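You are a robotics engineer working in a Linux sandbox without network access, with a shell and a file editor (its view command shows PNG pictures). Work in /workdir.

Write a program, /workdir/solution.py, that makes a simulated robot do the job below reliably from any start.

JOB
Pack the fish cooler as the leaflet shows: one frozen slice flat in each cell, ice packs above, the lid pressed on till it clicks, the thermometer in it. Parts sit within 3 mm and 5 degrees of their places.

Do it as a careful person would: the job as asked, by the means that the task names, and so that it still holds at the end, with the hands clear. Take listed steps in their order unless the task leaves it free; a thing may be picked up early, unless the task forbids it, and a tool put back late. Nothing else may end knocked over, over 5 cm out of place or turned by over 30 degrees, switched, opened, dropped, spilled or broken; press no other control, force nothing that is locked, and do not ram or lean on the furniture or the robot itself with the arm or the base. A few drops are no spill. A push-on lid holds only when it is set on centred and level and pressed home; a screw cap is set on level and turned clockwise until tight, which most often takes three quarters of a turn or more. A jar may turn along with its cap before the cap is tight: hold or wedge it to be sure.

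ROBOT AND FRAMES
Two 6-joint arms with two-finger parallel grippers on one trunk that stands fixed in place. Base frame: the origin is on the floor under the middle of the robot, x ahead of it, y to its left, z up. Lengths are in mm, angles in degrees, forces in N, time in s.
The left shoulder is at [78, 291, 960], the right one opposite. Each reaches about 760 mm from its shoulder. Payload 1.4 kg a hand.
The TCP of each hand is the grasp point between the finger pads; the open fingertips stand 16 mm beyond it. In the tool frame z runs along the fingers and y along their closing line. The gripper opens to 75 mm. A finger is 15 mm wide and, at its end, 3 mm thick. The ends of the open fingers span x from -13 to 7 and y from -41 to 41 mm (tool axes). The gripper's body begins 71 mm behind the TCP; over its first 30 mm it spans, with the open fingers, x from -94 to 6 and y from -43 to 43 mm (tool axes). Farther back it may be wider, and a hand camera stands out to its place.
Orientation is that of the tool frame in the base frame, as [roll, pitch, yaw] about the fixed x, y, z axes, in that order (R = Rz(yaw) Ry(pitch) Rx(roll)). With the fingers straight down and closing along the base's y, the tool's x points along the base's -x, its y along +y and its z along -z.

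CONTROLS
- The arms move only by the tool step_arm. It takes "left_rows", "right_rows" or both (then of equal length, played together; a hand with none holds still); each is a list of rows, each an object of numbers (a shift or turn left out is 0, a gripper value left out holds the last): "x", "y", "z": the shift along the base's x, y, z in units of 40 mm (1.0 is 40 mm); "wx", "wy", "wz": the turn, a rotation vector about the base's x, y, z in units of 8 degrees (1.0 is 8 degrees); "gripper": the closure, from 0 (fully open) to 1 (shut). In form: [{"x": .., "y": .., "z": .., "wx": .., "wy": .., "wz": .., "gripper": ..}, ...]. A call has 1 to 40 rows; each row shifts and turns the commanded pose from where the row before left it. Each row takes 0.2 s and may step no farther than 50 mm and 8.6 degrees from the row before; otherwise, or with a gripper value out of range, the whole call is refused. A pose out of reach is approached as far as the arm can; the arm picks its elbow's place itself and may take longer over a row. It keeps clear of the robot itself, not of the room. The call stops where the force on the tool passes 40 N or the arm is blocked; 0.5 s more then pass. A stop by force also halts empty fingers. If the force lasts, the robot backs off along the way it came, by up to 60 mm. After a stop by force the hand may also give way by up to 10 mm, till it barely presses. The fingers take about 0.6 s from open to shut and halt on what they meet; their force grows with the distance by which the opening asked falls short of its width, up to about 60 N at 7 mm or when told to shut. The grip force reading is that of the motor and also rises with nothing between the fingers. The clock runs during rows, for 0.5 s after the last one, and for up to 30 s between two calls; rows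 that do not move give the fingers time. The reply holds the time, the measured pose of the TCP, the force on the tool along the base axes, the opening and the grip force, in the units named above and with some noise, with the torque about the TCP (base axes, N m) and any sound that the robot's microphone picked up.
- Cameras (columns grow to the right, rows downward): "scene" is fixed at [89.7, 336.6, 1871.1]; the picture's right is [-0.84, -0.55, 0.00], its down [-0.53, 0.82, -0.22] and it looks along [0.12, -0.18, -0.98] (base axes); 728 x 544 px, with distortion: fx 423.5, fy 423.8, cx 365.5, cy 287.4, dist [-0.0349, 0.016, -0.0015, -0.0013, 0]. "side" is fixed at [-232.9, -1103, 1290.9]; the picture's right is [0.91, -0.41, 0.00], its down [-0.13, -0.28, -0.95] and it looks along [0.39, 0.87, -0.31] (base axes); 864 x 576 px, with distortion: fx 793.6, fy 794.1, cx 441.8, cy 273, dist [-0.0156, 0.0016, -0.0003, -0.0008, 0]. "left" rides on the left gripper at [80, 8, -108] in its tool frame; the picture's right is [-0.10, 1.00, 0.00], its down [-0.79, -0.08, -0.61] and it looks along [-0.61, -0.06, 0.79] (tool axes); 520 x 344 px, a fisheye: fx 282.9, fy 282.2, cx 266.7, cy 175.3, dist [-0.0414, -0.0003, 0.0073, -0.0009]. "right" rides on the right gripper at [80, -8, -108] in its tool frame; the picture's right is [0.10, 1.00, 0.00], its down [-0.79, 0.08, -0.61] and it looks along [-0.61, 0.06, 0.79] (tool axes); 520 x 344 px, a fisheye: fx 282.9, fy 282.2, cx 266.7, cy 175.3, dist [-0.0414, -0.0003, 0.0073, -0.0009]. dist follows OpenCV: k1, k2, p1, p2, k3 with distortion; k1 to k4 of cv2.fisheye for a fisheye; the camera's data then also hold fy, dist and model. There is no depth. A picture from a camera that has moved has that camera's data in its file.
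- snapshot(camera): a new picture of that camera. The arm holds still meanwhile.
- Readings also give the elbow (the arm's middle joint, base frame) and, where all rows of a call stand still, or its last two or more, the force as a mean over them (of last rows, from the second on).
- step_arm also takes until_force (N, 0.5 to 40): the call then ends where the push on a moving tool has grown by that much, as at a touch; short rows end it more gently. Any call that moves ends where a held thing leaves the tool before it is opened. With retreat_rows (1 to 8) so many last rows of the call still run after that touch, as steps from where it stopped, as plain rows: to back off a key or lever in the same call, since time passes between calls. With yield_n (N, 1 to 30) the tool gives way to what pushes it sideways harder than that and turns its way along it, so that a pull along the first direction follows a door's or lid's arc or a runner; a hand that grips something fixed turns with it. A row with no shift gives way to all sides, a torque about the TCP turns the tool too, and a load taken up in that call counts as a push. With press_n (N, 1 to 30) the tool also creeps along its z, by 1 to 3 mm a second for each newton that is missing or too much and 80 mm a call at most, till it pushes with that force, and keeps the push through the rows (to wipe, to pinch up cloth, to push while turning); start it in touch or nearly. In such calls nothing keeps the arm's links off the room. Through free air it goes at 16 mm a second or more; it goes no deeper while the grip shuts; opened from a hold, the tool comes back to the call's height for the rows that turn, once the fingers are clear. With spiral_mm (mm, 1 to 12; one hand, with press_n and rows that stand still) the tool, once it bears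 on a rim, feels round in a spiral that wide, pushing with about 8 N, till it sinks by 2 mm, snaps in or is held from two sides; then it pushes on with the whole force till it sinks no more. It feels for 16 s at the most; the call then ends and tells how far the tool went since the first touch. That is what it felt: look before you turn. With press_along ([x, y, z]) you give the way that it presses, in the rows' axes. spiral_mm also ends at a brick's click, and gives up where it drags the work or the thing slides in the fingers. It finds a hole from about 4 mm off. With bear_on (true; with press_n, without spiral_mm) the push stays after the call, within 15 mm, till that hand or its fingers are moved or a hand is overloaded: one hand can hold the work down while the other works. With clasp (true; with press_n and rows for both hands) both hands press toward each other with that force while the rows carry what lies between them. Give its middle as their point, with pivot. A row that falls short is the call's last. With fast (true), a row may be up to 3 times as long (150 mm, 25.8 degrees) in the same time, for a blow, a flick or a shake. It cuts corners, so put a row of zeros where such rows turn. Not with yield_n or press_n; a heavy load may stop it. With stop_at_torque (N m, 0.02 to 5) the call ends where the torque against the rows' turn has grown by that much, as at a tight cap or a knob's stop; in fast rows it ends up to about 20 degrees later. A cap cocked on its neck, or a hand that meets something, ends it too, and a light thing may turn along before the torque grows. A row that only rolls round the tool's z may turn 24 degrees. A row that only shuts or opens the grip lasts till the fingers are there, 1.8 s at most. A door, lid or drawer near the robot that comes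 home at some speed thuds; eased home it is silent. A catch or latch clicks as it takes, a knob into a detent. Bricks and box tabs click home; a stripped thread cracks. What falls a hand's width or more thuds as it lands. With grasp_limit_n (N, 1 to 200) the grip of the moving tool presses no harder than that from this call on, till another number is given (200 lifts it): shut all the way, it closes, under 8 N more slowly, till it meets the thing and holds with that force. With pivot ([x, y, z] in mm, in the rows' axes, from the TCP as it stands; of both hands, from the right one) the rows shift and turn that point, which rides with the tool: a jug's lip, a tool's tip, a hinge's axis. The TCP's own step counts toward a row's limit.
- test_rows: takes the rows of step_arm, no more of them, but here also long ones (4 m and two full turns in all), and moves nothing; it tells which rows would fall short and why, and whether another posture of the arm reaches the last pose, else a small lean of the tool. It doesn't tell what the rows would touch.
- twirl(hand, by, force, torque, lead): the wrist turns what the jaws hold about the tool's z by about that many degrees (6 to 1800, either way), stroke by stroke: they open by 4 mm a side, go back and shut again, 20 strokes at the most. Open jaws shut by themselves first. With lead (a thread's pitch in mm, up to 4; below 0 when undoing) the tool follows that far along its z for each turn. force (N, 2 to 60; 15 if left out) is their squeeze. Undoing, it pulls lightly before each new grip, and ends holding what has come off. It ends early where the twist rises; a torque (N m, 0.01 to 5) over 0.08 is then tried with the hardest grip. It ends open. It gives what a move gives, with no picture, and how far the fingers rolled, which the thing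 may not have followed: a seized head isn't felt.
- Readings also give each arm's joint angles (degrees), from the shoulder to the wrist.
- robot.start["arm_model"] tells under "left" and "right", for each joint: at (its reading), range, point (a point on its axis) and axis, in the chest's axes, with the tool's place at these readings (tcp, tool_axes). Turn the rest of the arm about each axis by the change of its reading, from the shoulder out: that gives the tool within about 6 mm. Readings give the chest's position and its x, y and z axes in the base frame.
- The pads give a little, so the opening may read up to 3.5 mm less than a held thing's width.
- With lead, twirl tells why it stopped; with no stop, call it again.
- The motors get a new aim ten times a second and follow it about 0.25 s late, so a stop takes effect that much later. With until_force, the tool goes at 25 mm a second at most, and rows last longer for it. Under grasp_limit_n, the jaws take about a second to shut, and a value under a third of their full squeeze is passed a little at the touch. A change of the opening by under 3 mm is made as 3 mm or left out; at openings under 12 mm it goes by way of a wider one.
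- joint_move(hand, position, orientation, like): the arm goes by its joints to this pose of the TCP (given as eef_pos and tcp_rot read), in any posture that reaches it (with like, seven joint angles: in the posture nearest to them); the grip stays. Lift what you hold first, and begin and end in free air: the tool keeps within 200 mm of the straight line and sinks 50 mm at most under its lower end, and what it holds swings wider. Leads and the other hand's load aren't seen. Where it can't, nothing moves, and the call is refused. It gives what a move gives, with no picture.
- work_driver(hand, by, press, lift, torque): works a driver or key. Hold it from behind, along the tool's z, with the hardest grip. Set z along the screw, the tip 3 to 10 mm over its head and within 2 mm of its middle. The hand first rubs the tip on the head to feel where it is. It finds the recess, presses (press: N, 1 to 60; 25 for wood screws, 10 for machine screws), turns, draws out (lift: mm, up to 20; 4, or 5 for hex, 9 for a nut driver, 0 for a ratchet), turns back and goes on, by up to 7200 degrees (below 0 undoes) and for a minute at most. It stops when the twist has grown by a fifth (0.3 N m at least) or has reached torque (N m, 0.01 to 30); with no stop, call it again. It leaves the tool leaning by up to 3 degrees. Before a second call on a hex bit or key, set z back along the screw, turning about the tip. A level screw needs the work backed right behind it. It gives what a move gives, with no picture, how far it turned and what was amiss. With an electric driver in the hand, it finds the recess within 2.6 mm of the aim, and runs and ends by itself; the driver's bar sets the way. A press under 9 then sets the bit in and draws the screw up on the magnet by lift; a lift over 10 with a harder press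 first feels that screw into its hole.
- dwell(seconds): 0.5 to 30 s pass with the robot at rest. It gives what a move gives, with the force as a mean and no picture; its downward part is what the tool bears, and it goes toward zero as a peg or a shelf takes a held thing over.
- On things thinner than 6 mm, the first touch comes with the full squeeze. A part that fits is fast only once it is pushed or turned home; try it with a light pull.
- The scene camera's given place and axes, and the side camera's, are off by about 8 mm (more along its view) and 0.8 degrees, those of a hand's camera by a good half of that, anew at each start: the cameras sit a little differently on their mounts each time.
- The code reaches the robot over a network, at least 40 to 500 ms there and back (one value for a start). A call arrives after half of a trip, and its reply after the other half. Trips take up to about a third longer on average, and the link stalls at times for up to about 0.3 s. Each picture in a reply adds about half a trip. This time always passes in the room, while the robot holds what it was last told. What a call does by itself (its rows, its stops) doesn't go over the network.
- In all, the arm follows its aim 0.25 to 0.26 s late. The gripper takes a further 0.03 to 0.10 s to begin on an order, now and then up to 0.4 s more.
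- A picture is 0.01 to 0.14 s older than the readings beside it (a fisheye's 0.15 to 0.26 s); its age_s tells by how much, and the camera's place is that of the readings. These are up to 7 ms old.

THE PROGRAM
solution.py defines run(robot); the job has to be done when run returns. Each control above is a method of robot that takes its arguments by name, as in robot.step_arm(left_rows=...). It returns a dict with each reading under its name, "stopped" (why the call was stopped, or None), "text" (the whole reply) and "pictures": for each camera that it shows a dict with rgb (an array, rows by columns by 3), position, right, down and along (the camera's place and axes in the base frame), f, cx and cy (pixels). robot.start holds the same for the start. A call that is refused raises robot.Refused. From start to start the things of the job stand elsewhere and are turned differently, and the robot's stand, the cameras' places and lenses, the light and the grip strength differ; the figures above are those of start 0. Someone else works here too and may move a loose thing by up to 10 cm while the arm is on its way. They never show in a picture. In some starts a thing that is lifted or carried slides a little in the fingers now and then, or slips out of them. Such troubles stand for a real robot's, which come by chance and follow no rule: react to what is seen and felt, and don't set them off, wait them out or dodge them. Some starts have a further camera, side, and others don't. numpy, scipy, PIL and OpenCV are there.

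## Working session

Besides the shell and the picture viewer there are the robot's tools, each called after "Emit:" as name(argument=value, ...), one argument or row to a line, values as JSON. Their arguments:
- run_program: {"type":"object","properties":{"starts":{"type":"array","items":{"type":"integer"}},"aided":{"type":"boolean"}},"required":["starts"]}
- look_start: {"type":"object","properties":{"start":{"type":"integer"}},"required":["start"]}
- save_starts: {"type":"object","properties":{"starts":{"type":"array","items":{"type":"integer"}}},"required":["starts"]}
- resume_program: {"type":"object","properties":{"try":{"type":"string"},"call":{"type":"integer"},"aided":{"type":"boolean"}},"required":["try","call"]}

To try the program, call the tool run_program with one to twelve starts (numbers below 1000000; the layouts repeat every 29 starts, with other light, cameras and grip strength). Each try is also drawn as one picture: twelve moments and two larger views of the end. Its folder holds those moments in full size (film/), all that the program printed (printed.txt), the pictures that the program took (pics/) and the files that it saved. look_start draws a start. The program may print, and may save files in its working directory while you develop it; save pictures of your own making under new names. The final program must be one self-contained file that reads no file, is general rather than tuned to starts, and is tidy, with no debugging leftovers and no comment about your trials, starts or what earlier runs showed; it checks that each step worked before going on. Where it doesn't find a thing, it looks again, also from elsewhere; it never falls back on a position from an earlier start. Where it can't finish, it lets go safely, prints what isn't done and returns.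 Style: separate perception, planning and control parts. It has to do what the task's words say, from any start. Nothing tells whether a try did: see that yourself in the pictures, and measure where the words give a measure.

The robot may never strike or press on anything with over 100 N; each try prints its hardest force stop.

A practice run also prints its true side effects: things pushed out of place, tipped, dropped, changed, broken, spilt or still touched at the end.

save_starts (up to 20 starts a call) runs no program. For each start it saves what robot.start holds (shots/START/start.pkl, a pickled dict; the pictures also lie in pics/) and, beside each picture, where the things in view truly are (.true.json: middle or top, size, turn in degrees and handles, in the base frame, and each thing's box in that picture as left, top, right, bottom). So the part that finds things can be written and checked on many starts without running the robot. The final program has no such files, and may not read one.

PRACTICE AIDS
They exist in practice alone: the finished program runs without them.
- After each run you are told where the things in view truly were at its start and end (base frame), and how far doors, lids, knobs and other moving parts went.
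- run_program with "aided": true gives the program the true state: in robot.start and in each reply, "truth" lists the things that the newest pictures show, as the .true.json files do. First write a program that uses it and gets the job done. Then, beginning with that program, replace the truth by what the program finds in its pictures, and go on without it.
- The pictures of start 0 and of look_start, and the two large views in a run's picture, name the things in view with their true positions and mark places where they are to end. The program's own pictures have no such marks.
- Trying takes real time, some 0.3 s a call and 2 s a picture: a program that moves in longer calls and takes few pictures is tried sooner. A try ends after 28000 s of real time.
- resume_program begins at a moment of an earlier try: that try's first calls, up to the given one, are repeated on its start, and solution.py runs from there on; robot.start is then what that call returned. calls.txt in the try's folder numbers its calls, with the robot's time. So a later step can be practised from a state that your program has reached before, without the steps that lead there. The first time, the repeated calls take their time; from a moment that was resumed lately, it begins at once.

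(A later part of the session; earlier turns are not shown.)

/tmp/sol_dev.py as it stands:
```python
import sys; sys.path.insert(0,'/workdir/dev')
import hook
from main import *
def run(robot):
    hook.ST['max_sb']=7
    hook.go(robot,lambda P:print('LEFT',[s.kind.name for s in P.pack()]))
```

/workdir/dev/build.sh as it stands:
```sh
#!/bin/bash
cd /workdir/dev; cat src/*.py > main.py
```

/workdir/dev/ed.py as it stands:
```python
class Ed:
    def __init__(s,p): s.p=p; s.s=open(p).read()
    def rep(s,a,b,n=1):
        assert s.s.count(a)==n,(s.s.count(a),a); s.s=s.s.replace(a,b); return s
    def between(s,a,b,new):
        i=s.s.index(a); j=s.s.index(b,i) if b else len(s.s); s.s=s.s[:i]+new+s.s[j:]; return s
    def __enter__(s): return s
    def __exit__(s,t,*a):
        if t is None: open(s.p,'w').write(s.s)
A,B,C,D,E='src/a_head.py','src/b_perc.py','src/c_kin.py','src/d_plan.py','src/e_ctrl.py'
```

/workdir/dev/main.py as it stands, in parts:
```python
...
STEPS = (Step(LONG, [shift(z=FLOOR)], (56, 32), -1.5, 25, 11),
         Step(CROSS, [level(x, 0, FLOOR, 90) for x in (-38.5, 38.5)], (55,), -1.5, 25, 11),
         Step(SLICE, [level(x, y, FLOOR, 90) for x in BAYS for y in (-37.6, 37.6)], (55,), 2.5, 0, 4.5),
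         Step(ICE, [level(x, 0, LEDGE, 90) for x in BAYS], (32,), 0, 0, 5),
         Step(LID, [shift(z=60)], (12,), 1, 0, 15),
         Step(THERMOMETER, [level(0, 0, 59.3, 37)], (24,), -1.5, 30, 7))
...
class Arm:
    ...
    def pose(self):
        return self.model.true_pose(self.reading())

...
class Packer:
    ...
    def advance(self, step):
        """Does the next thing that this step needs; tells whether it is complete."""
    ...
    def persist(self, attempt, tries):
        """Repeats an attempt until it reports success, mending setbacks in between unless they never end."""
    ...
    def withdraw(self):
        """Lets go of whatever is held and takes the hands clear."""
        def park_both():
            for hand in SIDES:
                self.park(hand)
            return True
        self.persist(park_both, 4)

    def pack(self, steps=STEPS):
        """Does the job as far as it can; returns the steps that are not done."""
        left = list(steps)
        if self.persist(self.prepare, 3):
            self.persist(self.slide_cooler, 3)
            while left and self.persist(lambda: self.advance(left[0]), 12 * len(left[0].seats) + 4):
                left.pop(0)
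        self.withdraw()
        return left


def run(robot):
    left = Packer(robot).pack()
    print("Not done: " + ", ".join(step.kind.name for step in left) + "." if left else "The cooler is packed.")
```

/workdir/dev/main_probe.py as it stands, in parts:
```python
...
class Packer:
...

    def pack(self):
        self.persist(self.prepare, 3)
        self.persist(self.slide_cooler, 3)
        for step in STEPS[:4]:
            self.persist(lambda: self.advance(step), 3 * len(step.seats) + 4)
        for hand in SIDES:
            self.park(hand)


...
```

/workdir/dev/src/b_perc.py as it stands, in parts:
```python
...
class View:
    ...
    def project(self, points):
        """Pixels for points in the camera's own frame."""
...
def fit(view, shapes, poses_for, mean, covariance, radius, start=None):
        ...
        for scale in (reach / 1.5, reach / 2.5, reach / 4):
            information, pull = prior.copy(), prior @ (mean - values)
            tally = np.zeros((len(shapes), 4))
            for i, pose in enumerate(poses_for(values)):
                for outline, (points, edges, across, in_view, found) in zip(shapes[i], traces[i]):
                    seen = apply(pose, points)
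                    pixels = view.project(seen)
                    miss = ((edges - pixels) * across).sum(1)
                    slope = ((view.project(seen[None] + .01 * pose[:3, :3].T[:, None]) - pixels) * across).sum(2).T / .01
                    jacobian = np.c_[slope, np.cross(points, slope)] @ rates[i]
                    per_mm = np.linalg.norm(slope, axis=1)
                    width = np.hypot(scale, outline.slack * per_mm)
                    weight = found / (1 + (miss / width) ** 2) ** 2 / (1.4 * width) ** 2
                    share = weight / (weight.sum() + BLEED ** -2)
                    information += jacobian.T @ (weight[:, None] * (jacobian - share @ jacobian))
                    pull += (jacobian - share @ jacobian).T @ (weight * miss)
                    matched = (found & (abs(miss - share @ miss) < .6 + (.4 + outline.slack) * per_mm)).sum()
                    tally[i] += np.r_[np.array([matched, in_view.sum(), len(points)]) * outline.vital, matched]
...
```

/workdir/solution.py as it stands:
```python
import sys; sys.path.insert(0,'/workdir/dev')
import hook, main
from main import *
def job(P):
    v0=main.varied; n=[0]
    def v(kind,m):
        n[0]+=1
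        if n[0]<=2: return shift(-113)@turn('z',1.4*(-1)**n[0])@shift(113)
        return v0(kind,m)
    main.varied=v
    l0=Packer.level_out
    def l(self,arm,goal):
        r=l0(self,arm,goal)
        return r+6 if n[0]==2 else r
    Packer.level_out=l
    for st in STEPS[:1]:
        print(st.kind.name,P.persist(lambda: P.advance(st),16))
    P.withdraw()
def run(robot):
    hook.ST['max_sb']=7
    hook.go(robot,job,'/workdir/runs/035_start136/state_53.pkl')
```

```bash
cd /workdir/dev; grep -vE "^\S+ +(p \(|settle|grip)" ../runs/040_start136/log.txt | cut -c1-170 | head -120
```

```text
[53/0s] STATE 53 long divider
[53/0s] MOVE long divider left tilt 0 cost 2.0 (327.7 519.3 744.0 y91.1 l0.0) -> (0.0 0.0 12.0 y180.0 l0.0) seat 0
[56/157s] PIC 0 left take_hold
[56/157s]    ends -2.25
[56/157s]    refit long divider m118/118/118 s0.3 (331.0 517.0 745.3 y90.7 l0.3) d[-2.4 -3.2  1.3 -0.1 -0.2 -0.5]
[59/161s] PIC 1 left take_hold
[59/161s]    refit long divider m74/82/118 s0.5 (331.7 517.0 745.7 y90.5 l0.2) d[ 0.  -0.7  0.4  0.   0.  -0.1]
[67/172s]    lower 5 [ 0.1 -0.3  2.3 -0.1  0.1 -0.3] lag -0.1 [0.1, -0.6, 0.4]
[74/189s] PIC 2 left place
[74/189s]    refit base m182/182/182 s0.7 (465.8 176.3 740.5 y90.2 l0.1) d[-1.2 -1.8  0.5  0.1  0.  -0.2]
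[85/205s]    lower 8 [  0.1  -1.2 -11.   -0.3   0.1  -0.2] lag 12.1 [-0.4, -0.2, 7.7]
[87/208s]    PRESS 25 clicks 0 (385.8 234.0 826.0 y89.0 l179.7) -> (386.3 234.3 824.8 y89.0 l179.7)
[89/211s]    ease (385.9 233.5 826.6 y88.9 l179.6) lag 5.9
[90/213s]    LEVEL -0.5
[92/217s]    lower 1 [-0.7 -0.8  0.7  0.1  0.1  0. ] lag 1.4 [-0.8, -0.1, 0.6]
[94/218s] PIC 3 left place
[94/218s]    ends 2.5
[94/218s]    load m22/22/118 s0.3 [ 2.4 -0.1 -0.  -0.   0.   0.1]
[94/218s]    refit base m117/117/182 s0.6 (466.0 177.0 740.1 y90.4 l0.2) d[ 0.7 -0.2 -0.4  0.   0.1  0.2]
[102/230s]    lower 2 [-0.1  0.4 -0.1 -0.   0.2  0.1] lag 2.4 [3.9, -0.2, 0.5]
[103/230s] PIC 4 left place
[103/230s]    refit base m103/103/182 s0.2 (466.2 177.0 740.1 y90.4 l0.2) d[-0.  -0.2 -0.1  0.1 -0.  -0.1]
[121/255s]    lower 16 [-1.5 -2.5 -1.1 -0.6  0.  -0. ] lag 29.5 [-2.0, -2.4, 13.2]
[121/255s]    PRESS 25 clicks 0 (466.2 236.7 776.0 y88.9 l179.5) -> (466.2 236.7 776.0 y88.9 l179.5)
[124/259s]    ease (465.9 236.8 779.1 y88.9 l179.4) lag 4.3
[126/263s] STATE 126 long divider
[129/268s] PIC 5 left examine
[129/268s]    refit base m119/119/182 s0.9 (467.4 178.3 740.5 y89.7 l0.0) d[ 1.3 -1.2  0.4 -0.1 -0.1 -0.7]
[129/268s]    ends None
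[129/268s]    refit long divider m88/95/118 s0.4 (467.1 178.2 752.5 y89.9 l0.0) d[ 0.   0.3 -0.   0.   0.   0.2]
[129/268s]   SEAT long divider [0. 0.] [ 0.   0.3 -0.   0.   0.   0.2] truth [0. 0. 0. 0.]
[130/272s] END cpu 1
```

```bash
cd /workdir; sed -i "s/turn('z',1.4\*(-1)\*\*n\[0\])/turn('z',1.5)/" solution.py
```

```text
(no output)
```

Emit:
resume_program(
  try="035_start136",
  call=53,
  aided=true,
)

```text
start 136: the program ran to its end; ended at 423 s after 182 calls; force stops 0; side effects: none; picture: runs/041_start136/film.png
truly, at the start (base frame, mm): blue cooler base middle [442.0, 167.0, 771.0], turned -90.0 degrees; long divider middle [312.0, 508.0, 756.0], turned -90.0 degrees; cross divider middle [272.0, 553.0, 765.0], turned -90.0 degrees; cross divider middle [232.0, 552.0, 765.0], turned -90.0 degrees; frozen fish slice middle [250.0, -54.0, 753.0], turned -81.0 degrees; frozen fish slice middle [252.0, -145.0, 753.0], turned -95.0 degrees; frozen fish slice middle [260.0, -211.0, 753.0], turned -90.0 degrees; frozen fish slice middle [333.0, -52.0, 753.0], turned -98.0 degrees; frozen fish slice middle [335.0, -144.0, 753.0], turned -84.0 degrees; frozen fish slice middle [337.0, -235.0, 753.0], turned 87.0 degrees; ice pack middle [463.0, -49.0, 754.0], turned -89.0 degrees; ice pack middle [465.0, -141.0, 754.0], turned -89.0 degrees; ice pack middle [467.0, -233.0, 754.0], turned -89.0 degrees; round thermometer middle [252.0, 417.0, 761.0], turned -90.0 degrees; white cooler lid middle [440.0, 508.0, 762.0], turned -90.0 degrees; right fish tray middle [378.0, -142.0, 745.0], turned -89.0 degrees
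truly, at the end (base frame, mm): blue cooler base middle [443.0, 168.0, 771.0], turned -90.0 degrees; long divider middle [443.0, 168.0, 764.0], turned 90.0 degrees; cross divider middle [272.0, 553.0, 765.0], turned -90.0 degrees; cross divider middle [232.0, 552.0, 765.0], turned -90.0 degrees; frozen fish slice middle [250.0, -54.0, 753.0], turned -81.0 degrees; frozen fish slice middle [252.0, -145.0, 753.0], turned -95.0 degrees; frozen fish slice middle [260.0, -211.0, 753.0], turned -90.0 degrees; frozen fish slice middle [333.0, -52.0, 753.0], turned -98.0 degrees; frozen fish slice middle [335.0, -144.0, 753.0], turned -84.0 degrees; frozen fish slice middle [337.0, -235.0, 753.0], turned 87.0 degrees; ice pack middle [463.0, -49.0, 754.0], turned -89.0 degrees; ice pack middle [465.0, -141.0, 754.0], turned -89.0 degrees; ice pack middle [467.0, -233.0, 754.0], turned -89.0 degrees; round thermometer middle [252.0, 417.0, 761.0], turned -90.0 degrees; white cooler lid middle [440.0, 508.0, 762.0], turned -90.0 degrees; left fish tray middle [372.0, 508.0, 752.0], turned -90.0 degrees
Setback: the long divider does not go down into its place.
long divider True
```

```bash
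cd /workdir/dev; grep -vE "^\S+ +(p \(|settle|grip)" ../runs/041_start136/log.txt | cut -c1-170 | tail -n +10 | head -120
```

```text
[69/182s] PIC 2 left place
[69/182s]    refit base m182/182/182 s0.6 (465.5 176.4 740.4 y90.2 l0.1) d[-1.1 -1.5  0.4  0.1  0.  -0.2]
[79/197s]    lower 8 [ -1.   -0.7 -10.4  -0.3   0.4  -0.3] lag 13.3 [-0.4, -0.3, 7.6]
[81/199s]    PRESS 25 clicks 0 (383.9 230.0 825.4 y92.0 l179.6) -> (384.4 230.1 824.1 y92.1 l179.6)
[83/203s]    ease (384.1 229.9 825.9 y92.0 l179.5) lag 6.1
[84/205s]    LEVEL -1.1
[86/208s]    lower 1 [ 0.3 -2.3  1.  -0.2  0.4  0.1] lag 0.9 [-0.5, 0.7, 0.0]
[88/210s] PIC 3 left place
[88/210s]    ends 2.5
[88/210s]    load m22/22/118 s0.5 [ 2.3 -0.2 -0.  -0.   0.   0.1]
[88/210s]    refit base m120/120/182 s0.5 (465.2 176.4 740.0 y90.3 l0.2) d[-0.   0.4 -0.4  0.1  0.1  0. ]
[95/220s]    lower 3 [ 0.2 -0.8  0.4 -0.2 -0.  -0.1] lag 2.1 [-1.9, 0.6, 0.3]
[96/220s] PIC 4 left place
[96/220s]    refit base m104/104/182 s0.7 (466.2 177.5 740.2 y90.5 l0.3) d[ 1.2 -1.1  0.2  0.1 -0.   0.2]
[112/242s]    lower 13 [ 0.4 -0.8 -0.4 -0.1 -0.1 -0.1] lag 7.3 [-2.7, 0.3, 3.6]
[115/246s]    PRESS 25 clicks 0 (467.2 235.9 775.5 y92.0 l179.7) -> (467.4 235.8 773.5 y92.1 l179.4)
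[117/250s]    ease (467.6 235.7 775.3 y92.1 l179.4) lag 6.3
[119/253s] STATE 119 long divider
[122/258s] PIC 5 left examine
[122/258s]    refit base m124/124/182 s0.7 (466.2 176.1 740.3 y90.2 l0.1) d[-1.5  0.   0.1 -0.2 -0.1 -0.3]
[122/258s]    ends None
[122/258s]    refit long divider m87/93/118 s1.9 (470.9 176.1 752.4 y92.3 l0.1) d[ 0.  -4.7  0.1  0.   0.1  2.1]
[122/258s]   SEAT long divider [0. 0.] [ 0.  -4.7  0.1  0.   0.1  2.1] truth [ 1. -4.  0.  2.]
[124/260s] PIC 6 left examine
[124/260s]    refit base m115/115/182 s0.3 (465.7 176.7 740.1 y90.3 l0.0) d[ 0.6  0.5 -0.2 -0.  -0.   0.1]
[124/260s]    ends None
[124/260s]    refit long divider m106/112/118 s2.1 (470.5 176.7 752.1 y92.4 l0.1) d[ 0.  -4.8 -0.   0.  -0.   2.1]
[124/260s]   SEAT long divider [0. 0.] [ 0.  -4.8 -0.   0.  -0.   2.1] truth [ 1. -4.  0.  2.]
[124/260s] MOVE long divider left tilt 0 cost 0.0 (470.5 176.7 752.2 y92.3 l0.1) -> (0.0 0.0 12.0 y0.0 l0.0) seat 0
[127/265s] PIC 7 left take_hold
[127/265s]    ends -8.0
[127/265s]    refit long divider m110/118/118 s0.2 (470.2 168.8 751.9 y92.3 l0.2) d[-7.9  0.6 -0.3  0.2  0.  -0. ]
[130/269s] PIC 8 left take_hold
[130/269s]    ends 1.75
[130/269s]    refit long divider m82/82/118 s0.5 (470.5 170.8 751.6 y92.2 l0.2) d[ 2.  -0.3 -0.3  0.   0.  -0.1]
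[138/280s]    lower 4 [ 0.3  0.  -0.2 -0.2  0.1 -0. ] lag 1.4 [-0.3, -0.2, 1.2]
[143/289s] PIC 9 left place
[143/289s]    refit base m182/182/182 s0.3 (466.4 176.7 740.4 y90.2 l0.1) d[-0.  -0.6  0.3  0.  -0.  -0. ]
[153/303s]    lower 8 [ -1.    0.  -10.5   0.1   0.2  -0. ] lag 11.3 [0.3, -0.7, 8.6]
[155/306s]    PRESS 25 clicks 0 (384.5 229.4 825.0 y91.8 l179.9) -> (384.6 229.2 824.0 y91.8 l179.9)
[157/309s]    ease (384.8 230.4 825.6 y91.9 l179.8) lag 5.8
[158/311s]    LEVEL -1.0
[160/315s]    lower 1 [ 0.3  0.3  1.1 -0.1  0.1 -0. ] lag 1.1 [-1.4, 1.1, -0.9]
[161/315s] PIC 10 left place
[161/315s]    ends 6.75
[161/315s]    load m28/28/118 s0.7 [ 7.1  0.  -0.  -0.  -0.   0.2]
[161/315s]    refit base m113/113/182 s0.8 (466.3 177.9 740.0 y90.5 l0.2) d[ 1.3  0.  -0.4  0.   0.2  0.2]
[169/326s]    lower 3 [ 0.2  0.   0.8 -0.1 -0.   0. ] lag 2.0 [-1.1, 0.0, 0.0]
[170/326s] PIC 11 left place
[170/326s]    refit base m107/107/182 s0.6 (466.0 176.8 740.1 y90.3 l0.2) d[-1.2  0.4  0.1  0.  -0.  -0.2]
[176/335s]    lower 5 [ -0.4  -1.2 -23.2  -0.7   0.4   0. ] lag 11.5 [2.1, -2.1, 6.2]
[176/335s] SETBACK the long divider does not go down into its place
[178/338s] PIC 12 left place
[178/338s]    refit base m182/182/182 s0.4 (466.3 176.6 740.5 y90.2 l0.1) d[-0.2 -0.3  0.5 -0.1 -0.1 -0. ]
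[188/352s]    lower 8 [ -1.4   2.6 -11.    0.8   0.5   0.2] lag 12.9 [-2.6, 2.0, 9.3]
[190/355s]    PRESS 25 clicks 0 (385.8 220.8 825.4 y90.7 l179.1) -> (386.1 220.7 824.6 y90.8 l179.2)
[192/358s]    ease (385.8 220.8 826.3 y90.8 l179.4) lag 6.0
[193/360s]    LEVEL -0.2
[195/364s]    lower 1 [ 0.4 -1.9  2.3  0.  -0.2  0. ] lag 0.2 [-6.0, 0.9, 0.1]
[197/365s] PIC 13 left place
[197/365s]    ends -0.75
[197/365s]    load m27/28/118 s0.7 [-0.5 -0.1  0.  -0.1 -0.   0. ]
[197/365s]    refit base m120/120/182 s0.6 (465.9 177.5 740.1 y90.3 l0.2) d[ 0.9  0.4 -0.4  0.   0.1  0.1]
[206/378s]    lower 4 [ 0.  -0.6  2.8 -0.1 -0.1  0.1] lag 1.1 [-1.0, 0.3, -0.1]
[209/381s] PIC 14 left place
[209/381s]    refit base m108/108/182 s0.5 (466.7 177.9 740.5 y90.4 l0.2) d[ 0.4 -0.8  0.3  0.   0.   0.1]
[224/402s]    lower 13 [-0.4  0.3 -0.5  0.2  0.   0.1] lag 8.4 [-0.5, -0.6, 4.7]
[227/406s]    PRESS 25 clicks 0 (464.7 226.3 775.4 y91.0 l179.6) -> (465.0 226.2 773.6 y91.0 l179.6)
[229/410s]    ease (464.6 224.9 775.9 y90.9 l179.6) lag 6.9
[231/413s] STATE 231 long divider
[234/418s] PIC 15 left examine
[234/418s]    refit base m122/122/182 s0.7 (466.9 176.7 740.8 y90.3 l0.0) d[-1.2 -0.2  0.3 -0.1 -0.2 -0.1]
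[234/418s]    ends None
[234/418s]    refit long divider m88/93/118 s0.2 (467.3 176.7 752.8 y90.7 l0.0) d[ 0.  -0.4  0.   0.   0.   0.5]
[234/418s]   SEAT long divider [0. 0.] [ 0.  -0.4  0.   0.   0.   0.5] truth [0. 0. 0. 0.]
[235/422s] END cpu 2
```

```bash
cd /workdir/dev; python3 - <<'EOF'
from ed import *
with Ed(E) as e:
    e.between('''        left = list(steps)
''','''def run(robot)''','''        left = list(STEPS)
        try:
            if self.persist(self.prepare, 3):
                self.persist(self.slide_cooler, 3)
                while left and self.persist(lambda: self.advance(left[0]), 12 * len(left[0].seats) + 4):
                    left.pop(0)
        finally:
            self.withdraw()
        return left


''')
    e.rep("def pack(self, steps=STEPS):","def pack(self):")
EOF
./build.sh; python3 - <<'EOF'
import ast,re,collections
src=open('/workdir/dev/main.py').read(); t=ast.parse(src)
names=collections.Counter(re.findall(r'[A-Za-z_]\w*',src))
for n in ast.walk(t):
    if isinstance(n,(ast.FunctionDef,ast.ClassDef)) and names[n.name]<2: print('unused',n.name)
    if isinstance(n,ast.Name) and isinstance(n.ctx,ast.Store) and names[n.id]<2: print('unused var',n.id,n.lineno)
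    if isinstance(n,ast.Attribute) and isinstance(n.ctx,ast.Store) and names[n.attr]<2: print('unused attr',n.attr,n.lineno)
    if isinstance(n,ast.FunctionDef):
        used={m.id for m in ast.walk(n) if isinstance(m,ast.Name) and isinstance(m.ctx,ast.Load)}
        for a in n.args.args:
            if a.arg not in used and a.arg!='self': print('unused arg',n.name,a.arg)
        for m in ast.walk(n):
            if isinstance(m,ast.Name) and isinstance(m.ctx,ast.Store) and m.id not in used and m.id!='_': print('unused local',n.name,m.id)
for i,l in enumerate(src.split('\n')):
    if len(l)>120: print(i+1,len(l))
EOF
cp /tmp/sol_dev.py /workdir/solution.py; python3 -c "
print({s:s%29 for s in (136,108,105,117)})
import collections
done=[0,1,2,3,4,5,6,7,9,13,15,16,18,19,21,23,24,25,26,28,31,35,38,42,62,65,66,68,69,70,72,73,75,77,78,80,81,83,85,100,102,105,108,112,113,115,117,121,122,129,136,142,144]
c=collections.Counter(s%29 for s in done); print([(l,c[l]) for l in range(29)])"
```

```text
unused run
unused arg trusted eye
483 121
{136: 20, 108: 21, 105: 18, 117: 1}
[(0, 1), (1, 2), (2, 2), (3, 1), (4, 2), (5, 2), (6, 3), (7, 2), (8, 1), (9, 2), (10, 1), (11, 1), (12, 1), (13, 4), (14, 1), (15, 3), (16, 1), (17, 1), (18, 2), (19, 2), (20, 2), (21, 2), (22, 1), (23, 2), (24, 1), (25, 3), (26, 3), (27, 1), (28, 3)]
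```

```bash
cd /workdir/dev; python3 - <<'EOF'
from ed import *
with Ed(B) as e:
    e.rep('''                    slope = ((view.project(seen[None] + .01 * pose[:3, :3].T[:, None]) - pixels) * across).sum(2).T / .01
''','''                    nudged = view.project(seen[None] + .01 * pose[:3, :3].T[:, None])
                    slope = ((nudged - pixels) * across).sum(2).T / .01
''')
EOF
./build.sh; python3 -c "import main"; cat ev.py | head -40
```

```text
"""end check from numbers: lines 'name; bx by byaw; x y [yaw], ...' for the slices and ice packs"""
import sys,numpy as np
for l in sys.stdin:
    if not l.strip(): continue
    n,b,sl,ic=l.split(';'); bx,by,a=map(float,b.split()); a=np.radians(a); R=np.array([[np.cos(a),np.sin(a)],[-np.sin(a),np.cos(a)]])
    out=[]
    for txt,seats in ((sl,[(x,y) for x in(-76.7,0,76.7) for y in(-37.6,37.6)]),(ic,[(x,0) for x in(-76.7,0,76.7)])):
        P=(np.array(txt.split(),float).reshape(-1,2)-(bx,by))@R.T
        D=np.linalg.norm(P[:,None]-np.array(seats)[None],axis=2); out.append(' '.join('%.1f'%d for d in D.min(1))+(' DUP' if len(set(D.argmin(1)))<len(P) else ''))
    print(n,'slices',out[0],'| ice',out[1])
```

Emit:
run_program(
  starts=[136,108,203,211,214,219],
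  aided=true,
)

```text
start 136: the program ran to its end; ended at 1855 s after 1117 calls; force stops 0; side effects: none; picture: runs/042_start136/film.png
truly, at the start (base frame, mm): blue cooler base middle [442.0, 167.0, 771.0], turned -90.0 degrees; long divider middle [312.0, 508.0, 756.0], turned -90.0 degrees; cross divider middle [272.0, 553.0, 765.0], turned -90.0 degrees; cross divider middle [232.0, 552.0, 765.0], turned -90.0 degrees; frozen fish slice middle [250.0, -54.0, 753.0], turned -81.0 degrees; frozen fish slice middle [252.0, -145.0, 753.0], turned -95.0 degrees; frozen fish slice middle [260.0, -211.0, 753.0], turned -90.0 degrees; frozen fish slice middle [333.0, -52.0, 753.0], turned -98.0 degrees; frozen fish slice middle [335.0, -144.0, 753.0], turned -84.0 degrees; frozen fish slice middle [337.0, -235.0, 753.0], turned 87.0 degrees; ice pack middle [463.0, -49.0, 754.0], turned -89.0 degrees; ice pack middle [465.0, -141.0, 754.0], turned -89.0 degrees; ice pack middle [467.0, -233.0, 754.0], turned -89.0 degrees; round thermometer middle [252.0, 417.0, 761.0], turned -90.0 degrees; white cooler lid middle [440.0, 508.0, 762.0], turned -90.0 degrees; right fish tray middle [378.0, -142.0, 745.0], turned -89.0 degrees
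truly, at the end (base frame, mm): blue cooler base middle [382.0, 195.0, 771.0], turned -91.0 degrees; long divider middle [382.0, 195.0, 764.0], turned 89.0 degrees; cross divider middle [381.0, 156.0, 773.0], turned 179.0 degrees; cross divider middle [383.0, 234.0, 773.0], turned 179.0 degrees; frozen fish slice middle [343.0, 195.0, 761.0], turned -91.0 degrees; frozen fish slice middle [344.0, 272.0, 761.0], turned -91.0 degrees; frozen fish slice middle [421.0, 272.0, 761.0], turned -90.0 degrees; frozen fish slice middle [419.0, 119.0, 761.0], turned -91.0 degrees; frozen fish slice middle [418.0, 194.0, 761.0], turned -91.0 degrees; frozen fish slice middle [343.0, 118.0, 761.0], turned 89.0 degrees; ice pack middle [381.0, 119.0, 786.0], turned -91.0 degrees; ice pack middle [384.0, 270.0, 786.0], turned -91.0 degrees; round thermometer middle [381.0, 194.0, 813.0], turned -90.0 degrees; white cooler lid middle [382.0, 195.0, 816.0], turned -91.0 degrees; left fish tray middle [372.0, 508.0, 752.0], turned -90.0 degrees
Setback: the left hand was stopped (stopped in row 6 (left hand): the held thing left the tool; the commanded pose is now the measured one).
LEFT []

start 108: the program ran to its end; ended at 1724 s after 1255 calls; force stops 0; side effects: none; picture: runs/042_start108/film.png
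truly, at the start (base frame, mm): blue cooler base middle [569.0, 308.0, 771.0], turned -94.0 degrees; long divider middle [471.0, 606.0, 756.0], turned -88.0 degrees; cross divider middle [429.0, 649.0, 765.0], turned -88.0 degrees; cross divider middle [389.0, 648.0, 765.0], turned -88.0 degrees; frozen fish slice middle [402.0, 79.0, 753.0], turned -84.0 degrees; frozen fish slice middle [398.0, -13.0, 753.0], turned -98.0 degrees; frozen fish slice middle [395.0, -105.0, 753.0], turned -89.0 degrees; frozen fish slice middle [484.0, 76.0, 753.0], turned -101.0 degrees; frozen fish slice middle [481.0, -16.0, 753.0], turned -87.0 degrees; frozen fish slice middle [479.0, -107.0, 753.0], turned 84.0 degrees; ice pack middle [615.0, 72.0, 754.0], turned -92.0 degrees; ice pack middle [611.0, -20.0, 754.0], turned -92.0 degrees; ice pack middle [608.0, -112.0, 754.0], turned -92.0 degrees; round thermometer middle [415.0, 513.0, 761.0], turned -88.0 degrees; white cooler lid middle [599.0, 611.0, 762.0], turned -88.0 degrees; left fish tray middle [531.0, 609.0, 752.0], turned -88.0 degrees
truly, at the end (base frame, mm): blue cooler base middle [535.0, 308.0, 771.0], turned -94.0 degrees; long divider middle [535.0, 308.0, 764.0], turned -94.0 degrees; cross divider middle [537.0, 347.0, 773.0], turned 176.0 degrees; cross divider middle [532.0, 269.0, 773.0], turned 176.0 degrees; frozen fish slice middle [496.0, 311.0, 761.0], turned -94.0 degrees; frozen fish slice middle [493.0, 235.0, 761.0], turned -94.0 degrees; frozen fish slice middle [572.0, 305.0, 761.0], turned -94.0 degrees; frozen fish slice middle [502.0, 387.0, 761.0], turned -95.0 degrees; frozen fish slice middle [567.0, 229.0, 761.0], turned -94.0 degrees; frozen fish slice middle [578.0, 382.0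, 761.0], turned 85.0 degrees; ice pack middle [529.0, 232.0, 786.0], turned -94.0 degrees; ice pack middle [536.0, 310.0, 786.0], turned -94.0 degrees; ice pack middle [541.0, 385.0, 786.0], turned -94.0 degrees; round thermometer middle [534.0, 308.0, 814.0], turned -93.0 degrees; white cooler lid middle [535.0, 308.0, 817.0], turned -94.0 degrees; left fish tray middle [531.0, 609.0, 752.0], turned -88.0 degrees
LEFT []

start 203: the program ran to its end; ended at 1884 s after 1149 calls; force stops 0; side effects: none; picture: runs/042_start203/film.png
truly, at the start (base frame, mm): blue cooler base middle [415.0, 180.0, 771.0], turned -90.0 degrees; long divider middle [314.0, 478.0, 756.0], turned -89.0 degrees; cross divider middle [273.0, 523.0, 765.0], turned -89.0 degrees; cross divider middle [233.0, 523.0, 765.0], turned -89.0 degrees; frozen fish slice middle [249.0, -39.0, 753.0], turned -78.0 degrees; frozen fish slice middle [256.0, -130.0, 753.0], turned -92.0 degrees; frozen fish slice middle [256.0, -243.0, 753.0], turned 120.0 degrees; frozen fish slice middle [331.0, -32.0, 753.0], turned -95.0 degrees; frozen fish slice middle [338.0, -124.0, 753.0], turned -81.0 degrees; frozen fish slice middle [346.0, -215.0, 753.0], turned 90.0 degrees; ice pack middle [461.0, -22.0, 754.0], turned -86.0 degrees; ice pack middle [468.0, -114.0, 754.0], turned -86.0 degrees; ice pack middle [475.0, -206.0, 754.0], turned -86.0 degrees; round thermometer middle [255.0, 388.0, 761.0], turned -89.0 degrees; white cooler lid middle [442.0, 480.0, 762.0], turned -89.0 degrees; right fish tray middle [382.0, -121.0, 745.0], turned -86.0 degrees
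truly, at the end (base frame, mm): blue cooler base middle [477.0, 203.0, 771.0], turned -90.0 degrees; long divider middle [477.0, 203.0, 764.0], turned 90.0 degrees; cross divider middle [477.0, 165.0, 773.0], turned 180.0 degrees; cross divider middle [477.0, 242.0, 773.0], turned 180.0 degrees; frozen fish slice middle [440.0, 126.0, 761.0], turned -90.0 degrees; frozen fish slice middle [440.0, 203.0, 761.0], turned -89.0 degrees; frozen fish slice middle [441.0, 280.0, 761.0], turned 90.0 degrees; frozen fish slice middle [514.0, 127.0, 761.0], turned -90.0 degrees; frozen fish slice middle [515.0, 202.0, 761.0], turned -91.0 degrees; frozen fish slice middle [515.0, 281.0, 761.0], turned 90.0 degrees; ice pack middle [479.0, 203.0, 786.0], turned -90.0 degrees; ice pack middle [477.0, 281.0, 786.0], turned -90.0 degrees; ice pack middle [481.0, -205.0, 754.0], turned -86.0 degrees; round thermometer middle [254.0, 388.0, 761.0], turned -89.0 degrees; white cooler lid middle [441.0, 480.0, 762.0], turned -89.0 degrees; left fish tray middle [373.0, 479.0, 752.0], turned -89.0 degrees
Setback: the slice is not under the hand.
Setback: the slice is not under the hand.
Setback: the slice is not under the hand.
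Setback: the slice is not under the hand.
Setback: the slice is not under the hand.
Setback: the slice is not under the hand.
Setback: the slice is not where it was.
ABORTED after too many setbacks

start 211: the program ran to its end; ended at 1336 s after 969 calls; force stops 0; side effects: none; picture: runs/042_start211/film.png
truly, at the start (base frame, mm): blue cooler base middle [476.0, 219.0, 771.0], turned -81.0 degrees; long divider middle [366.0, 534.0, 756.0], turned -88.0 degrees; cross divider middle [324.0, 578.0, 765.0], turned -88.0 degrees; cross divider middle [284.0, 576.0, 765.0], turned -88.0 degrees; frozen fish slice middle [295.0, 12.0, 753.0], turned -83.0 degrees; frozen fish slice middle [293.0, -80.0, 753.0], turned -97.0 degrees; frozen fish slice middle [287.0, -189.0, 753.0], turned 31.0 degrees; frozen fish slice middle [378.0, 11.0, 753.0], turned -100.0 degrees; frozen fish slice middle [377.0, -81.0, 753.0], turned -86.0 degrees; frozen fish slice middle [374.0, -157.0, 753.0], turned -90.0 degrees; ice pack middle [508.0, 9.0, 754.0], turned -91.0 degrees; ice pack middle [507.0, -83.0, 754.0], turned -91.0 degrees; ice pack middle [506.0, -175.0, 754.0], turned -91.0 degrees; round thermometer middle [309.0, 442.0, 761.0], turned -88.0 degrees; white cooler lid middle [494.0, 539.0, 762.0], turned -88.0 degrees; left fish tray middle [426.0, 536.0, 752.0], turned -88.0 degrees
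truly, at the end (base frame, mm): blue cooler base middle [482.0, 219.0, 771.0], turned -80.0 degrees; long divider middle [483.0, 219.0, 764.0], turned 100.0 degrees; cross divider middle [477.0, 257.0, 773.0], turned -170.0 degrees; cross divider middle [490.0, 181.0, 773.0], turned -170.0 degrees; frozen fish slice middle [446.0, 212.0, 761.0], turned -80.0 degrees; frozen fish slice middle [432.0, 287.0, 761.0], turned -80.0 degrees; frozen fish slice middle [519.0, 227.0, 761.0], turned 100.0 degrees; frozen fish slice middle [458.0, 137.0, 761.0], turned -81.0 degrees; frozen fish slice middle [534.0, 151.0, 761.0], turned -81.0 degrees; frozen fish slice middle [505.0, 301.0, 761.0], turned -81.0 degrees; ice pack middle [496.0, 145.0, 786.0], turned -81.0 degrees; ice pack middle [483.0, 221.0, 786.0], turned -79.0 degrees; ice pack middle [469.0, 294.0, 786.0], turned -80.0 degrees; round thermometer middle [483.0, 219.0, 813.0], turned -80.0 degrees; white cooler lid middle [482.0, 219.0, 816.0], turned -80.0 degrees; left fish tray middle [426.0, 536.0, 752.0], turned -88.0 degrees
Setback: the cross divider does not go down into its place.
LEFT []

start 214: the program ran to its end; ended at 1330 s after 1029 calls; force stops 0; side effects: none; picture: runs/042_start214/film.png
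truly, at the start (base frame, mm): blue cooler base middle [470.0, 226.0, 771.0], turned -92.0 degrees; long divider middle [370.0, 529.0, 756.0], turned -91.0 degrees; cross divider middle [331.0, 575.0, 765.0], turned -91.0 degrees; cross divider middle [291.0, 575.0, 765.0], turned -91.0 degrees; frozen fish slice middle [310.0, 21.0, 753.0], turned -83.0 degrees; frozen fish slice middle [308.0, -71.0, 753.0], turned -97.0 degrees; frozen fish slice middle [306.0, -163.0, 753.0], turned -88.0 degrees; frozen fish slice middle [393.0, 19.0, 753.0], turned -100.0 degrees; frozen fish slice middle [391.0, -73.0, 753.0], turned -86.0 degrees; frozen fish slice middle [390.0, -164.0, 753.0], turned 85.0 degrees; ice pack middle [523.0, 17.0, 754.0], turned -91.0 degrees; ice pack middle [521.0, -75.0, 754.0], turned -91.0 degrees; ice pack middle [520.0, -167.0, 754.0], turned -91.0 degrees; round thermometer middle [309.0, 440.0, 761.0], turned -91.0 degrees; white cooler lid middle [498.0, 527.0, 762.0], turned -91.0 degrees; left fish tray middle [430.0, 528.0, 752.0], turned -91.0 degrees
truly, at the end (base frame, mm): blue cooler base middle [467.0, 228.0, 771.0], turned -91.0 degrees; long divider middle [467.0, 228.0, 764.0], turned -91.0 degrees; cross divider middle [467.0, 189.0, 773.0], turned 179.0 degrees; cross divider middle [467.0, 266.0, 773.0], turned 179.0 degrees; frozen fish slice middle [506.0, 303.0, 761.0], turned -92.0 degrees; frozen fish slice middle [503.0, 151.0, 761.0], turned -92.0 degrees; frozen fish slice middle [431.0, 305.0, 761.0], turned 88.0 degrees; frozen fish slice middle [504.0, 226.0, 761.0], turned -92.0 degrees; frozen fish slice middle [427.0, 152.0, 761.0], turned -91.0 degrees; frozen fish slice middle [428.0, 230.0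, 761.0], turned 88.0 degrees; ice pack middle [466.0, 151.0, 786.0], turned -91.0 degrees; ice pack middle [466.0, 229.0, 786.0], turned -91.0 degrees; ice pack middle [470.0, 305.0, 786.0], turned -91.0 degrees; round thermometer middle [467.0, 228.0, 813.0], turned -91.0 degrees; white cooler lid middle [467.0, 228.0, 816.0], turned -92.0 degrees; left fish tray middle [430.0, 528.0, 752.0], turned -91.0 degrees
Setback: the left hand was stopped (stopped in row 5 (left hand): the held thing left the tool; the commanded pose is now the measured one).
Setback: the slice is not under the hand.
Setback: the slice does not lie as expected.
LEFT []

start 219: the program ran to its end; ended at 1265 s after 992 calls; force stops 0; side effects: none; picture: runs/042_start219/film.png
truly, at the start (base frame, mm): blue cooler base middle [455.0, 325.0, 771.0], turned -173.0 degrees; long divider middle [363.0, 599.0, 756.0], turned -92.0 degrees; cross divider middle [324.0, 645.0, 765.0], turned -92.0 degrees; cross divider middle [284.0, 646.0, 765.0], turned -92.0 degrees; frozen fish slice middle [294.0, 73.0, 753.0], turned -80.0 degrees; frozen fish slice middle [297.0, -19.0, 753.0], turned -94.0 degrees; frozen fish slice middle [301.0, -111.0, 753.0], turned -85.0 degrees; frozen fish slice middle [377.0, 77.0, 753.0], turned -97.0 degrees; frozen fish slice middle [380.0, -15.0, 753.0], turned -83.0 degrees; frozen fish slice middle [379.0, -128.0, 753.0], turned 91.0 degrees; ice pack middle [507.0, 82.0, 754.0], turned -88.0 degrees; ice pack middle [511.0, -10.0, 754.0], turned -88.0 degrees; ice pack middle [514.0, -102.0, 754.0], turned -88.0 degrees; round thermometer middle [300.0, 510.0, 761.0], turned -92.0 degrees; white cooler lid middle [491.0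, 595.0, 762.0], turned -92.0 degrees; right fish tray middle [424.0, -13.0, 745.0], turned -88.0 degrees
truly, at the end (base frame, mm): blue cooler base middle [457.0, 320.0, 771.0], turned -172.0 degrees; long divider middle [457.0, 320.0, 764.0], turned -172.0 degrees; cross divider middle [420.0, 314.0, 773.0], turned -82.0 degrees; cross divider middle [496.0, 324.0, 773.0], turned -82.0 degrees; frozen fish slice middle [528.0, 367.0, 761.0], turned -173.0 degrees; frozen fish slice middle [462.0, 283.0, 761.0], turned -174.0 degrees; frozen fish slice middle [452.0, 359.0, 761.0], turned -173.0 degrees; frozen fish slice middle [387.0, 272.0, 761.0], turned -173.0 degrees; frozen fish slice middle [377.0, 347.0, 761.0], turned -174.0 degrees; frozen fish slice middle [539.0, 294.0, 761.0], turned 7.0 degrees; ice pack middle [383.0, 309.0, 786.0], turned -173.0 degrees; ice pack middle [459.0, 319.0, 786.0], turned -172.0 degrees; ice pack middle [534.0, 329.0, 786.0], turned -172.0 degrees; round thermometer middle [458.0, 319.0, 813.0], turned -172.0 degrees; white cooler lid middle [457.0, 320.0, 816.0], turned -173.0 degrees; left fish tray middle [422.0, 597.0, 752.0], turned -92.0 degrees
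LEFT []
```

```bash
cd /workdir/dev; python3 ev.py <<'EOF'
136; 382 195 -91; 343 195 344 272 421 272 419 119 418 194 343 118; 381 119 384 270
108; 535 308 -94; 496 311 493 235 572 305 502 387 567 229 578 382; 529 232 536 310 541 385
211; 482 219 -80; 446 212 432 287 519 227 458 137 534 151 505 301; 496 145 483 221 469 294
214; 467 228 -91; 506 303 503 151 431 305 504 226 427 152 428 230; 466 151 466 229 470 305
219; 457 320 -172; 528 367 462 283 452 359 387 272 377 347 539 294; 383 309 459 319 534 329
EOF
grep -E "MOVE|SETBACK|PARTS" ../runs/042_start136/log.txt | cut -c1-170 | head -40; echo; grep -nE "MOVE|SETBACK|PARTS" ../runs/042_start203/log.txt | cut -c1-190 | head -50
```

```text
136 slices 1.6 1.8 1.0 1.5 1.6 1.0 | ice 0.8 1.8
108 slices 1.5 1.2 0.6 0.9 0.2 0.2 | ice 0.8 2.2 0.8
211 slices 1.1 1.1 1.5 0.3 1.9 0.7 | ice 1.7 2.2 0.6
214 slices 1.0 0.4 0.4 1.5 1.1 1.9 | ice 0.5 1.4 1.7
219 slices 1.0 0.3 1.8 0.7 1.3 1.0 | ice 2.0 2.2 2.0
[6/16s] PARTS bas[464 177  91] lid[457 523  91] lon[328 519  91] cro[287 564  91] ice[488 -40   2] ice[ 495 -225    2] ice[ 492 -132    2] sli[273 -46  10] sli[357 -44  -
[53/163s] MOVE None
[53/163s] MOVE long divider left tilt 0 cost 2.0 (327.7 519.3 744.0 y91.1 l0.0) -> (0.0 0.0 12.0 y180.0 l0.0) seat 0
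[124/274s] MOVE cross divider left tilt 0 cost 1.5 (289.5 564.4 744.0 y90.4 l0.0) -> (-38.5 0.0 12.0 y-90.0 l0.0) seat 0
[187/370s] MOVE cross divider left tilt 0 cost 1.5 (250.3 567.3 744.0 y-89.5 l0.0) -> (38.5 0.0 12.0 y90.0 l0.0) seat 1
[255/474s] MOVE slice left tilt 10 cost 0.3 (357.1 -43.1 744.0 y-6.9 l0.0) -> (-76.7 -37.6 12.0 y-90.0 l0.0) seat 0
[317/567s] MOVE slice left tilt 24 cost 1.8 (360.2 -136.2 744.0 y6.8 l0.0) -> (0.0 -37.6 12.0 y-90.0 l0.0) seat 2
[388/675s] MOVE slice left tilt 0 cost 2.2 (273.8 -46.0 744.0 y9.9 l0.0) -> (0.0 37.6 12.0 y-90.0 l0.0) seat 3
[458/778s] MOVE slice right tilt 20 cost 1.0 (363.7 -229.4 744.0 y-1.6 l0.0) -> (-76.7 37.6 12.0 y-90.0 l0.0) seat 1
[542/919s] MOVE slice left tilt 4 cost 5.7 (276.7 -139.1 744.0 y-4.0 l0.0) -> (76.7 37.6 12.0 y-90.0 l0.0) seat 5
[621/1044s] MOVE slice right tilt 0 cost 3.1 (285.9 -206.2 744.0 y0.9 l0.0) -> (338.9 -107.9 744.0 y0.0 l0.0) seat None
[651/1095s] MOVE slice left tilt 10 cost 0.3 (338.9 -107.9 744.0 y0.0 l0.0) -> (76.7 -37.6 12.0 y-90.0 l0.0) seat 4
[670/1131s] SETBACK the left hand was stopped (stopped in row 6 (left hand): the held thing left the tool; the commanded pose is now the measured one)
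[675/1145s] MOVE slice left tilt 10 cost 0.3 (336.3 -106.0 744.1 y-177.9 l0.0) -> (76.7 -37.6 12.0 y90.0 l0.0) seat 4
[762/1293s] MOVE ice pack left tilt 22 cost 0.8 (487.4 -38.4 744.0 y2.1 l0.0) -> (0.0 0.0 36.0 y-90.0 l0.0) seat 1
[871/1450s] MOVE ice pack right tilt 30 cost 1.8 (490.5 -131.4 744.0 y2.1 l0.0) -> (-76.7 0.0 36.0 y-90.0 l0.0) seat 0
[922/1528s] MOVE ice pack right tilt 15 cost 1.1 (494.0 -225.0 744.0 y2.3 l0.0) -> (402.9 -91.9 744.0 y0.0 l0.0) seat None
[950/1575s] MOVE ice pack left tilt 15 cost 0.1 (402.9 -91.9 744.0 y0.0 l0.0) -> (76.7 0.0 36.0 y-90.0 l0.0) seat 2
[1021/1695s] MOVE lid left tilt 8 cost 0.3 (457.5 521.6 744.0 y90.8 l0.0) -> (0.0 0.0 60.0 y0.0 l0.0) seat 0
[1070/1778s] MOVE thermometer left tilt 8 cost 1.3 (271.7 428.2 747.3 y-53.0 l0.0) -> (0.0 0.0 59.3 y-143.0 l0.0) seat 0

3:[6/16s] PARTS bas[417 192  90] lid[444 492  91] lon[317 491  91] cro[277 535  91] cro[237 536  91] ice[ 479 -194    4] ice[464 -11   5] ice[ 472 -103    4] sli[ 349 -204    1] sli[252 -27 
45:[45/156s] MOVE None
47:[45/156s] MOVE long divider left tilt 0 cost 2.0 (317.1 490.5 744.0 y90.6 l0.0) -> (0.0 0.0 12.0 y180.0 l0.0) seat 0
96:[109/259s] MOVE cross divider left tilt 0 cost 1.5 (277.2 535.4 744.0 y90.5 l0.0) -> (-38.5 0.0 12.0 y-90.0 l0.0) seat 0
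137:[180/371s] MOVE cross divider left tilt 0 cost 1.5 (236.8 535.8 744.0 y90.6 l0.0) -> (38.5 0.0 12.0 y-90.0 l0.0) seat 1
184:[247/475s] MOVE slice left tilt 10 cost 0.3 (334.3 -20.6 744.0 y-4.4 l0.0) -> (-76.7 -37.6 12.0 y-90.0 l0.0) seat 0
231:[324/592s] MOVE slice left tilt 15 cost 0.8 (341.4 -112.9 744.0 y9.3 l0.0) -> (0.0 -37.6 12.0 y-90.0 l0.0) seat 2
238:[330/602s] SETBACK the slice is not under the hand
240:[331/606s] MOVE slice left tilt 20 cost 1.1 (346.5 -114.2 745.5 y10.1 l0.1) -> (0.0 -37.6 12.0 y-90.0 l0.0) seat 2
247:[338/614s] SETBACK the slice is not under the hand
249:[339/618s] MOVE slice left tilt 24 cost 1.6 (346.5 -115.0 746.4 y10.2 l0.1) -> (0.0 -37.6 12.0 y-90.0 l0.0) seat 2
296:[409/723s] MOVE slice left tilt 0 cost 2.6 (251.3 -26.9 744.0 y12.3 l0.0) -> (-76.7 37.6 12.0 y-90.0 l0.0) seat 1
343:[481/832s] MOVE slice left tilt 0 cost 3.6 (258.4 -119.1 744.0 y-1.6 l0.0) -> (0.0 37.6 12.0 y-90.0 l0.0) seat 3
352:[487/842s] SETBACK the slice is not under the hand
354:[488/845s] MOVE slice left tilt 4 cost 5.3 (260.9 -121.8 745.6 y-1.4 l0.1) -> (0.0 37.6 12.0 y-90.0 l0.0) seat 3
361:[494/852s] SETBACK the slice is not under the hand
363:[495/856s] MOVE slice left tilt 0 cost 5.6 (261.2 -122.1 746.6 y-1.1 l0.1) -> (0.0 37.6 12.0 y-90.0 l0.0) seat 3
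370:[500/861s] SETBACK the slice is not under the hand
372:[501/864s] MOVE slice left tilt 4 cost 6.0 (260.1 -121.0 747.3 y-1.0 l0.1) -> (0.0 37.6 12.0 y-90.0 l0.0) seat 3
436:[611/1026s] MOVE slice right tilt 10 cost 1.0 (348.8 -205.3 744.0 y0.6 l0.0) -> (315.7 -106.0 744.0 y0.0 l0.0) seat None
453:[643/1082s] MOVE slice left tilt 10 cost 0.3 (315.7 -106.0 744.0 y0.0 l0.0) -> (76.7 -37.6 12.0 y-90.0 l0.0) seat 4
517:[762/1266s] MOVE slice right tilt 0 cost 3.1 (258.6 -232.9 744.0 y29.7 l0.0) -> (299.7 -106.0 744.0 y40.0 l0.0) seat None
534:[795/1323s] MOVE slice left tilt 10 cost 1.8 (299.7 -106.0 744.0 y40.0 l0.0) -> (76.7 37.6 12.0 y90.0 l0.0) seat 5
542:[802/1339s] SETBACK the slice is not under the hand
544:[803/1343s] MOVE slice left tilt 15 cost 1.9 (292.5 -116.1 745.3 y39.5 l0.1) -> (76.7 37.6 12.0 y90.0 l0.0) seat 5
549:[805/1345s] SETBACK the slice is not where it was
558:[809/1356s] MOVE slice left tilt 10 cost 2.5 (298.7 -109.2 744.1 y40.2 l0.0) -> (76.7 37.6 12.0 y-90.0 l0.0) seat 5
656:[955/1581s] MOVE ice pack left tilt 15 cost 0.2 (464.4 -10.8 744.0 y4.3 l0.0) -> (0.0 0.0 36.0 y-90.0 l0.0) seat 1
691:[1004/1654s] MOVE ice pack left tilt 38 cost 2.8 (471.8 -102.9 744.0 y4.3 l0.0) -> (76.7 0.0 36.0 y-90.0 l0.0) seat 2
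760:[1118/1826s] MOVE ice pack right tilt 38 cost 5.1 (479.0 -195.9 744.0 y4.3 l0.0) -> (-76.7 0.0 36.0 y-90.0 l0.0) seat 0
774:[1135/1857s] SETBACK the ice pack's place is out of reach
```

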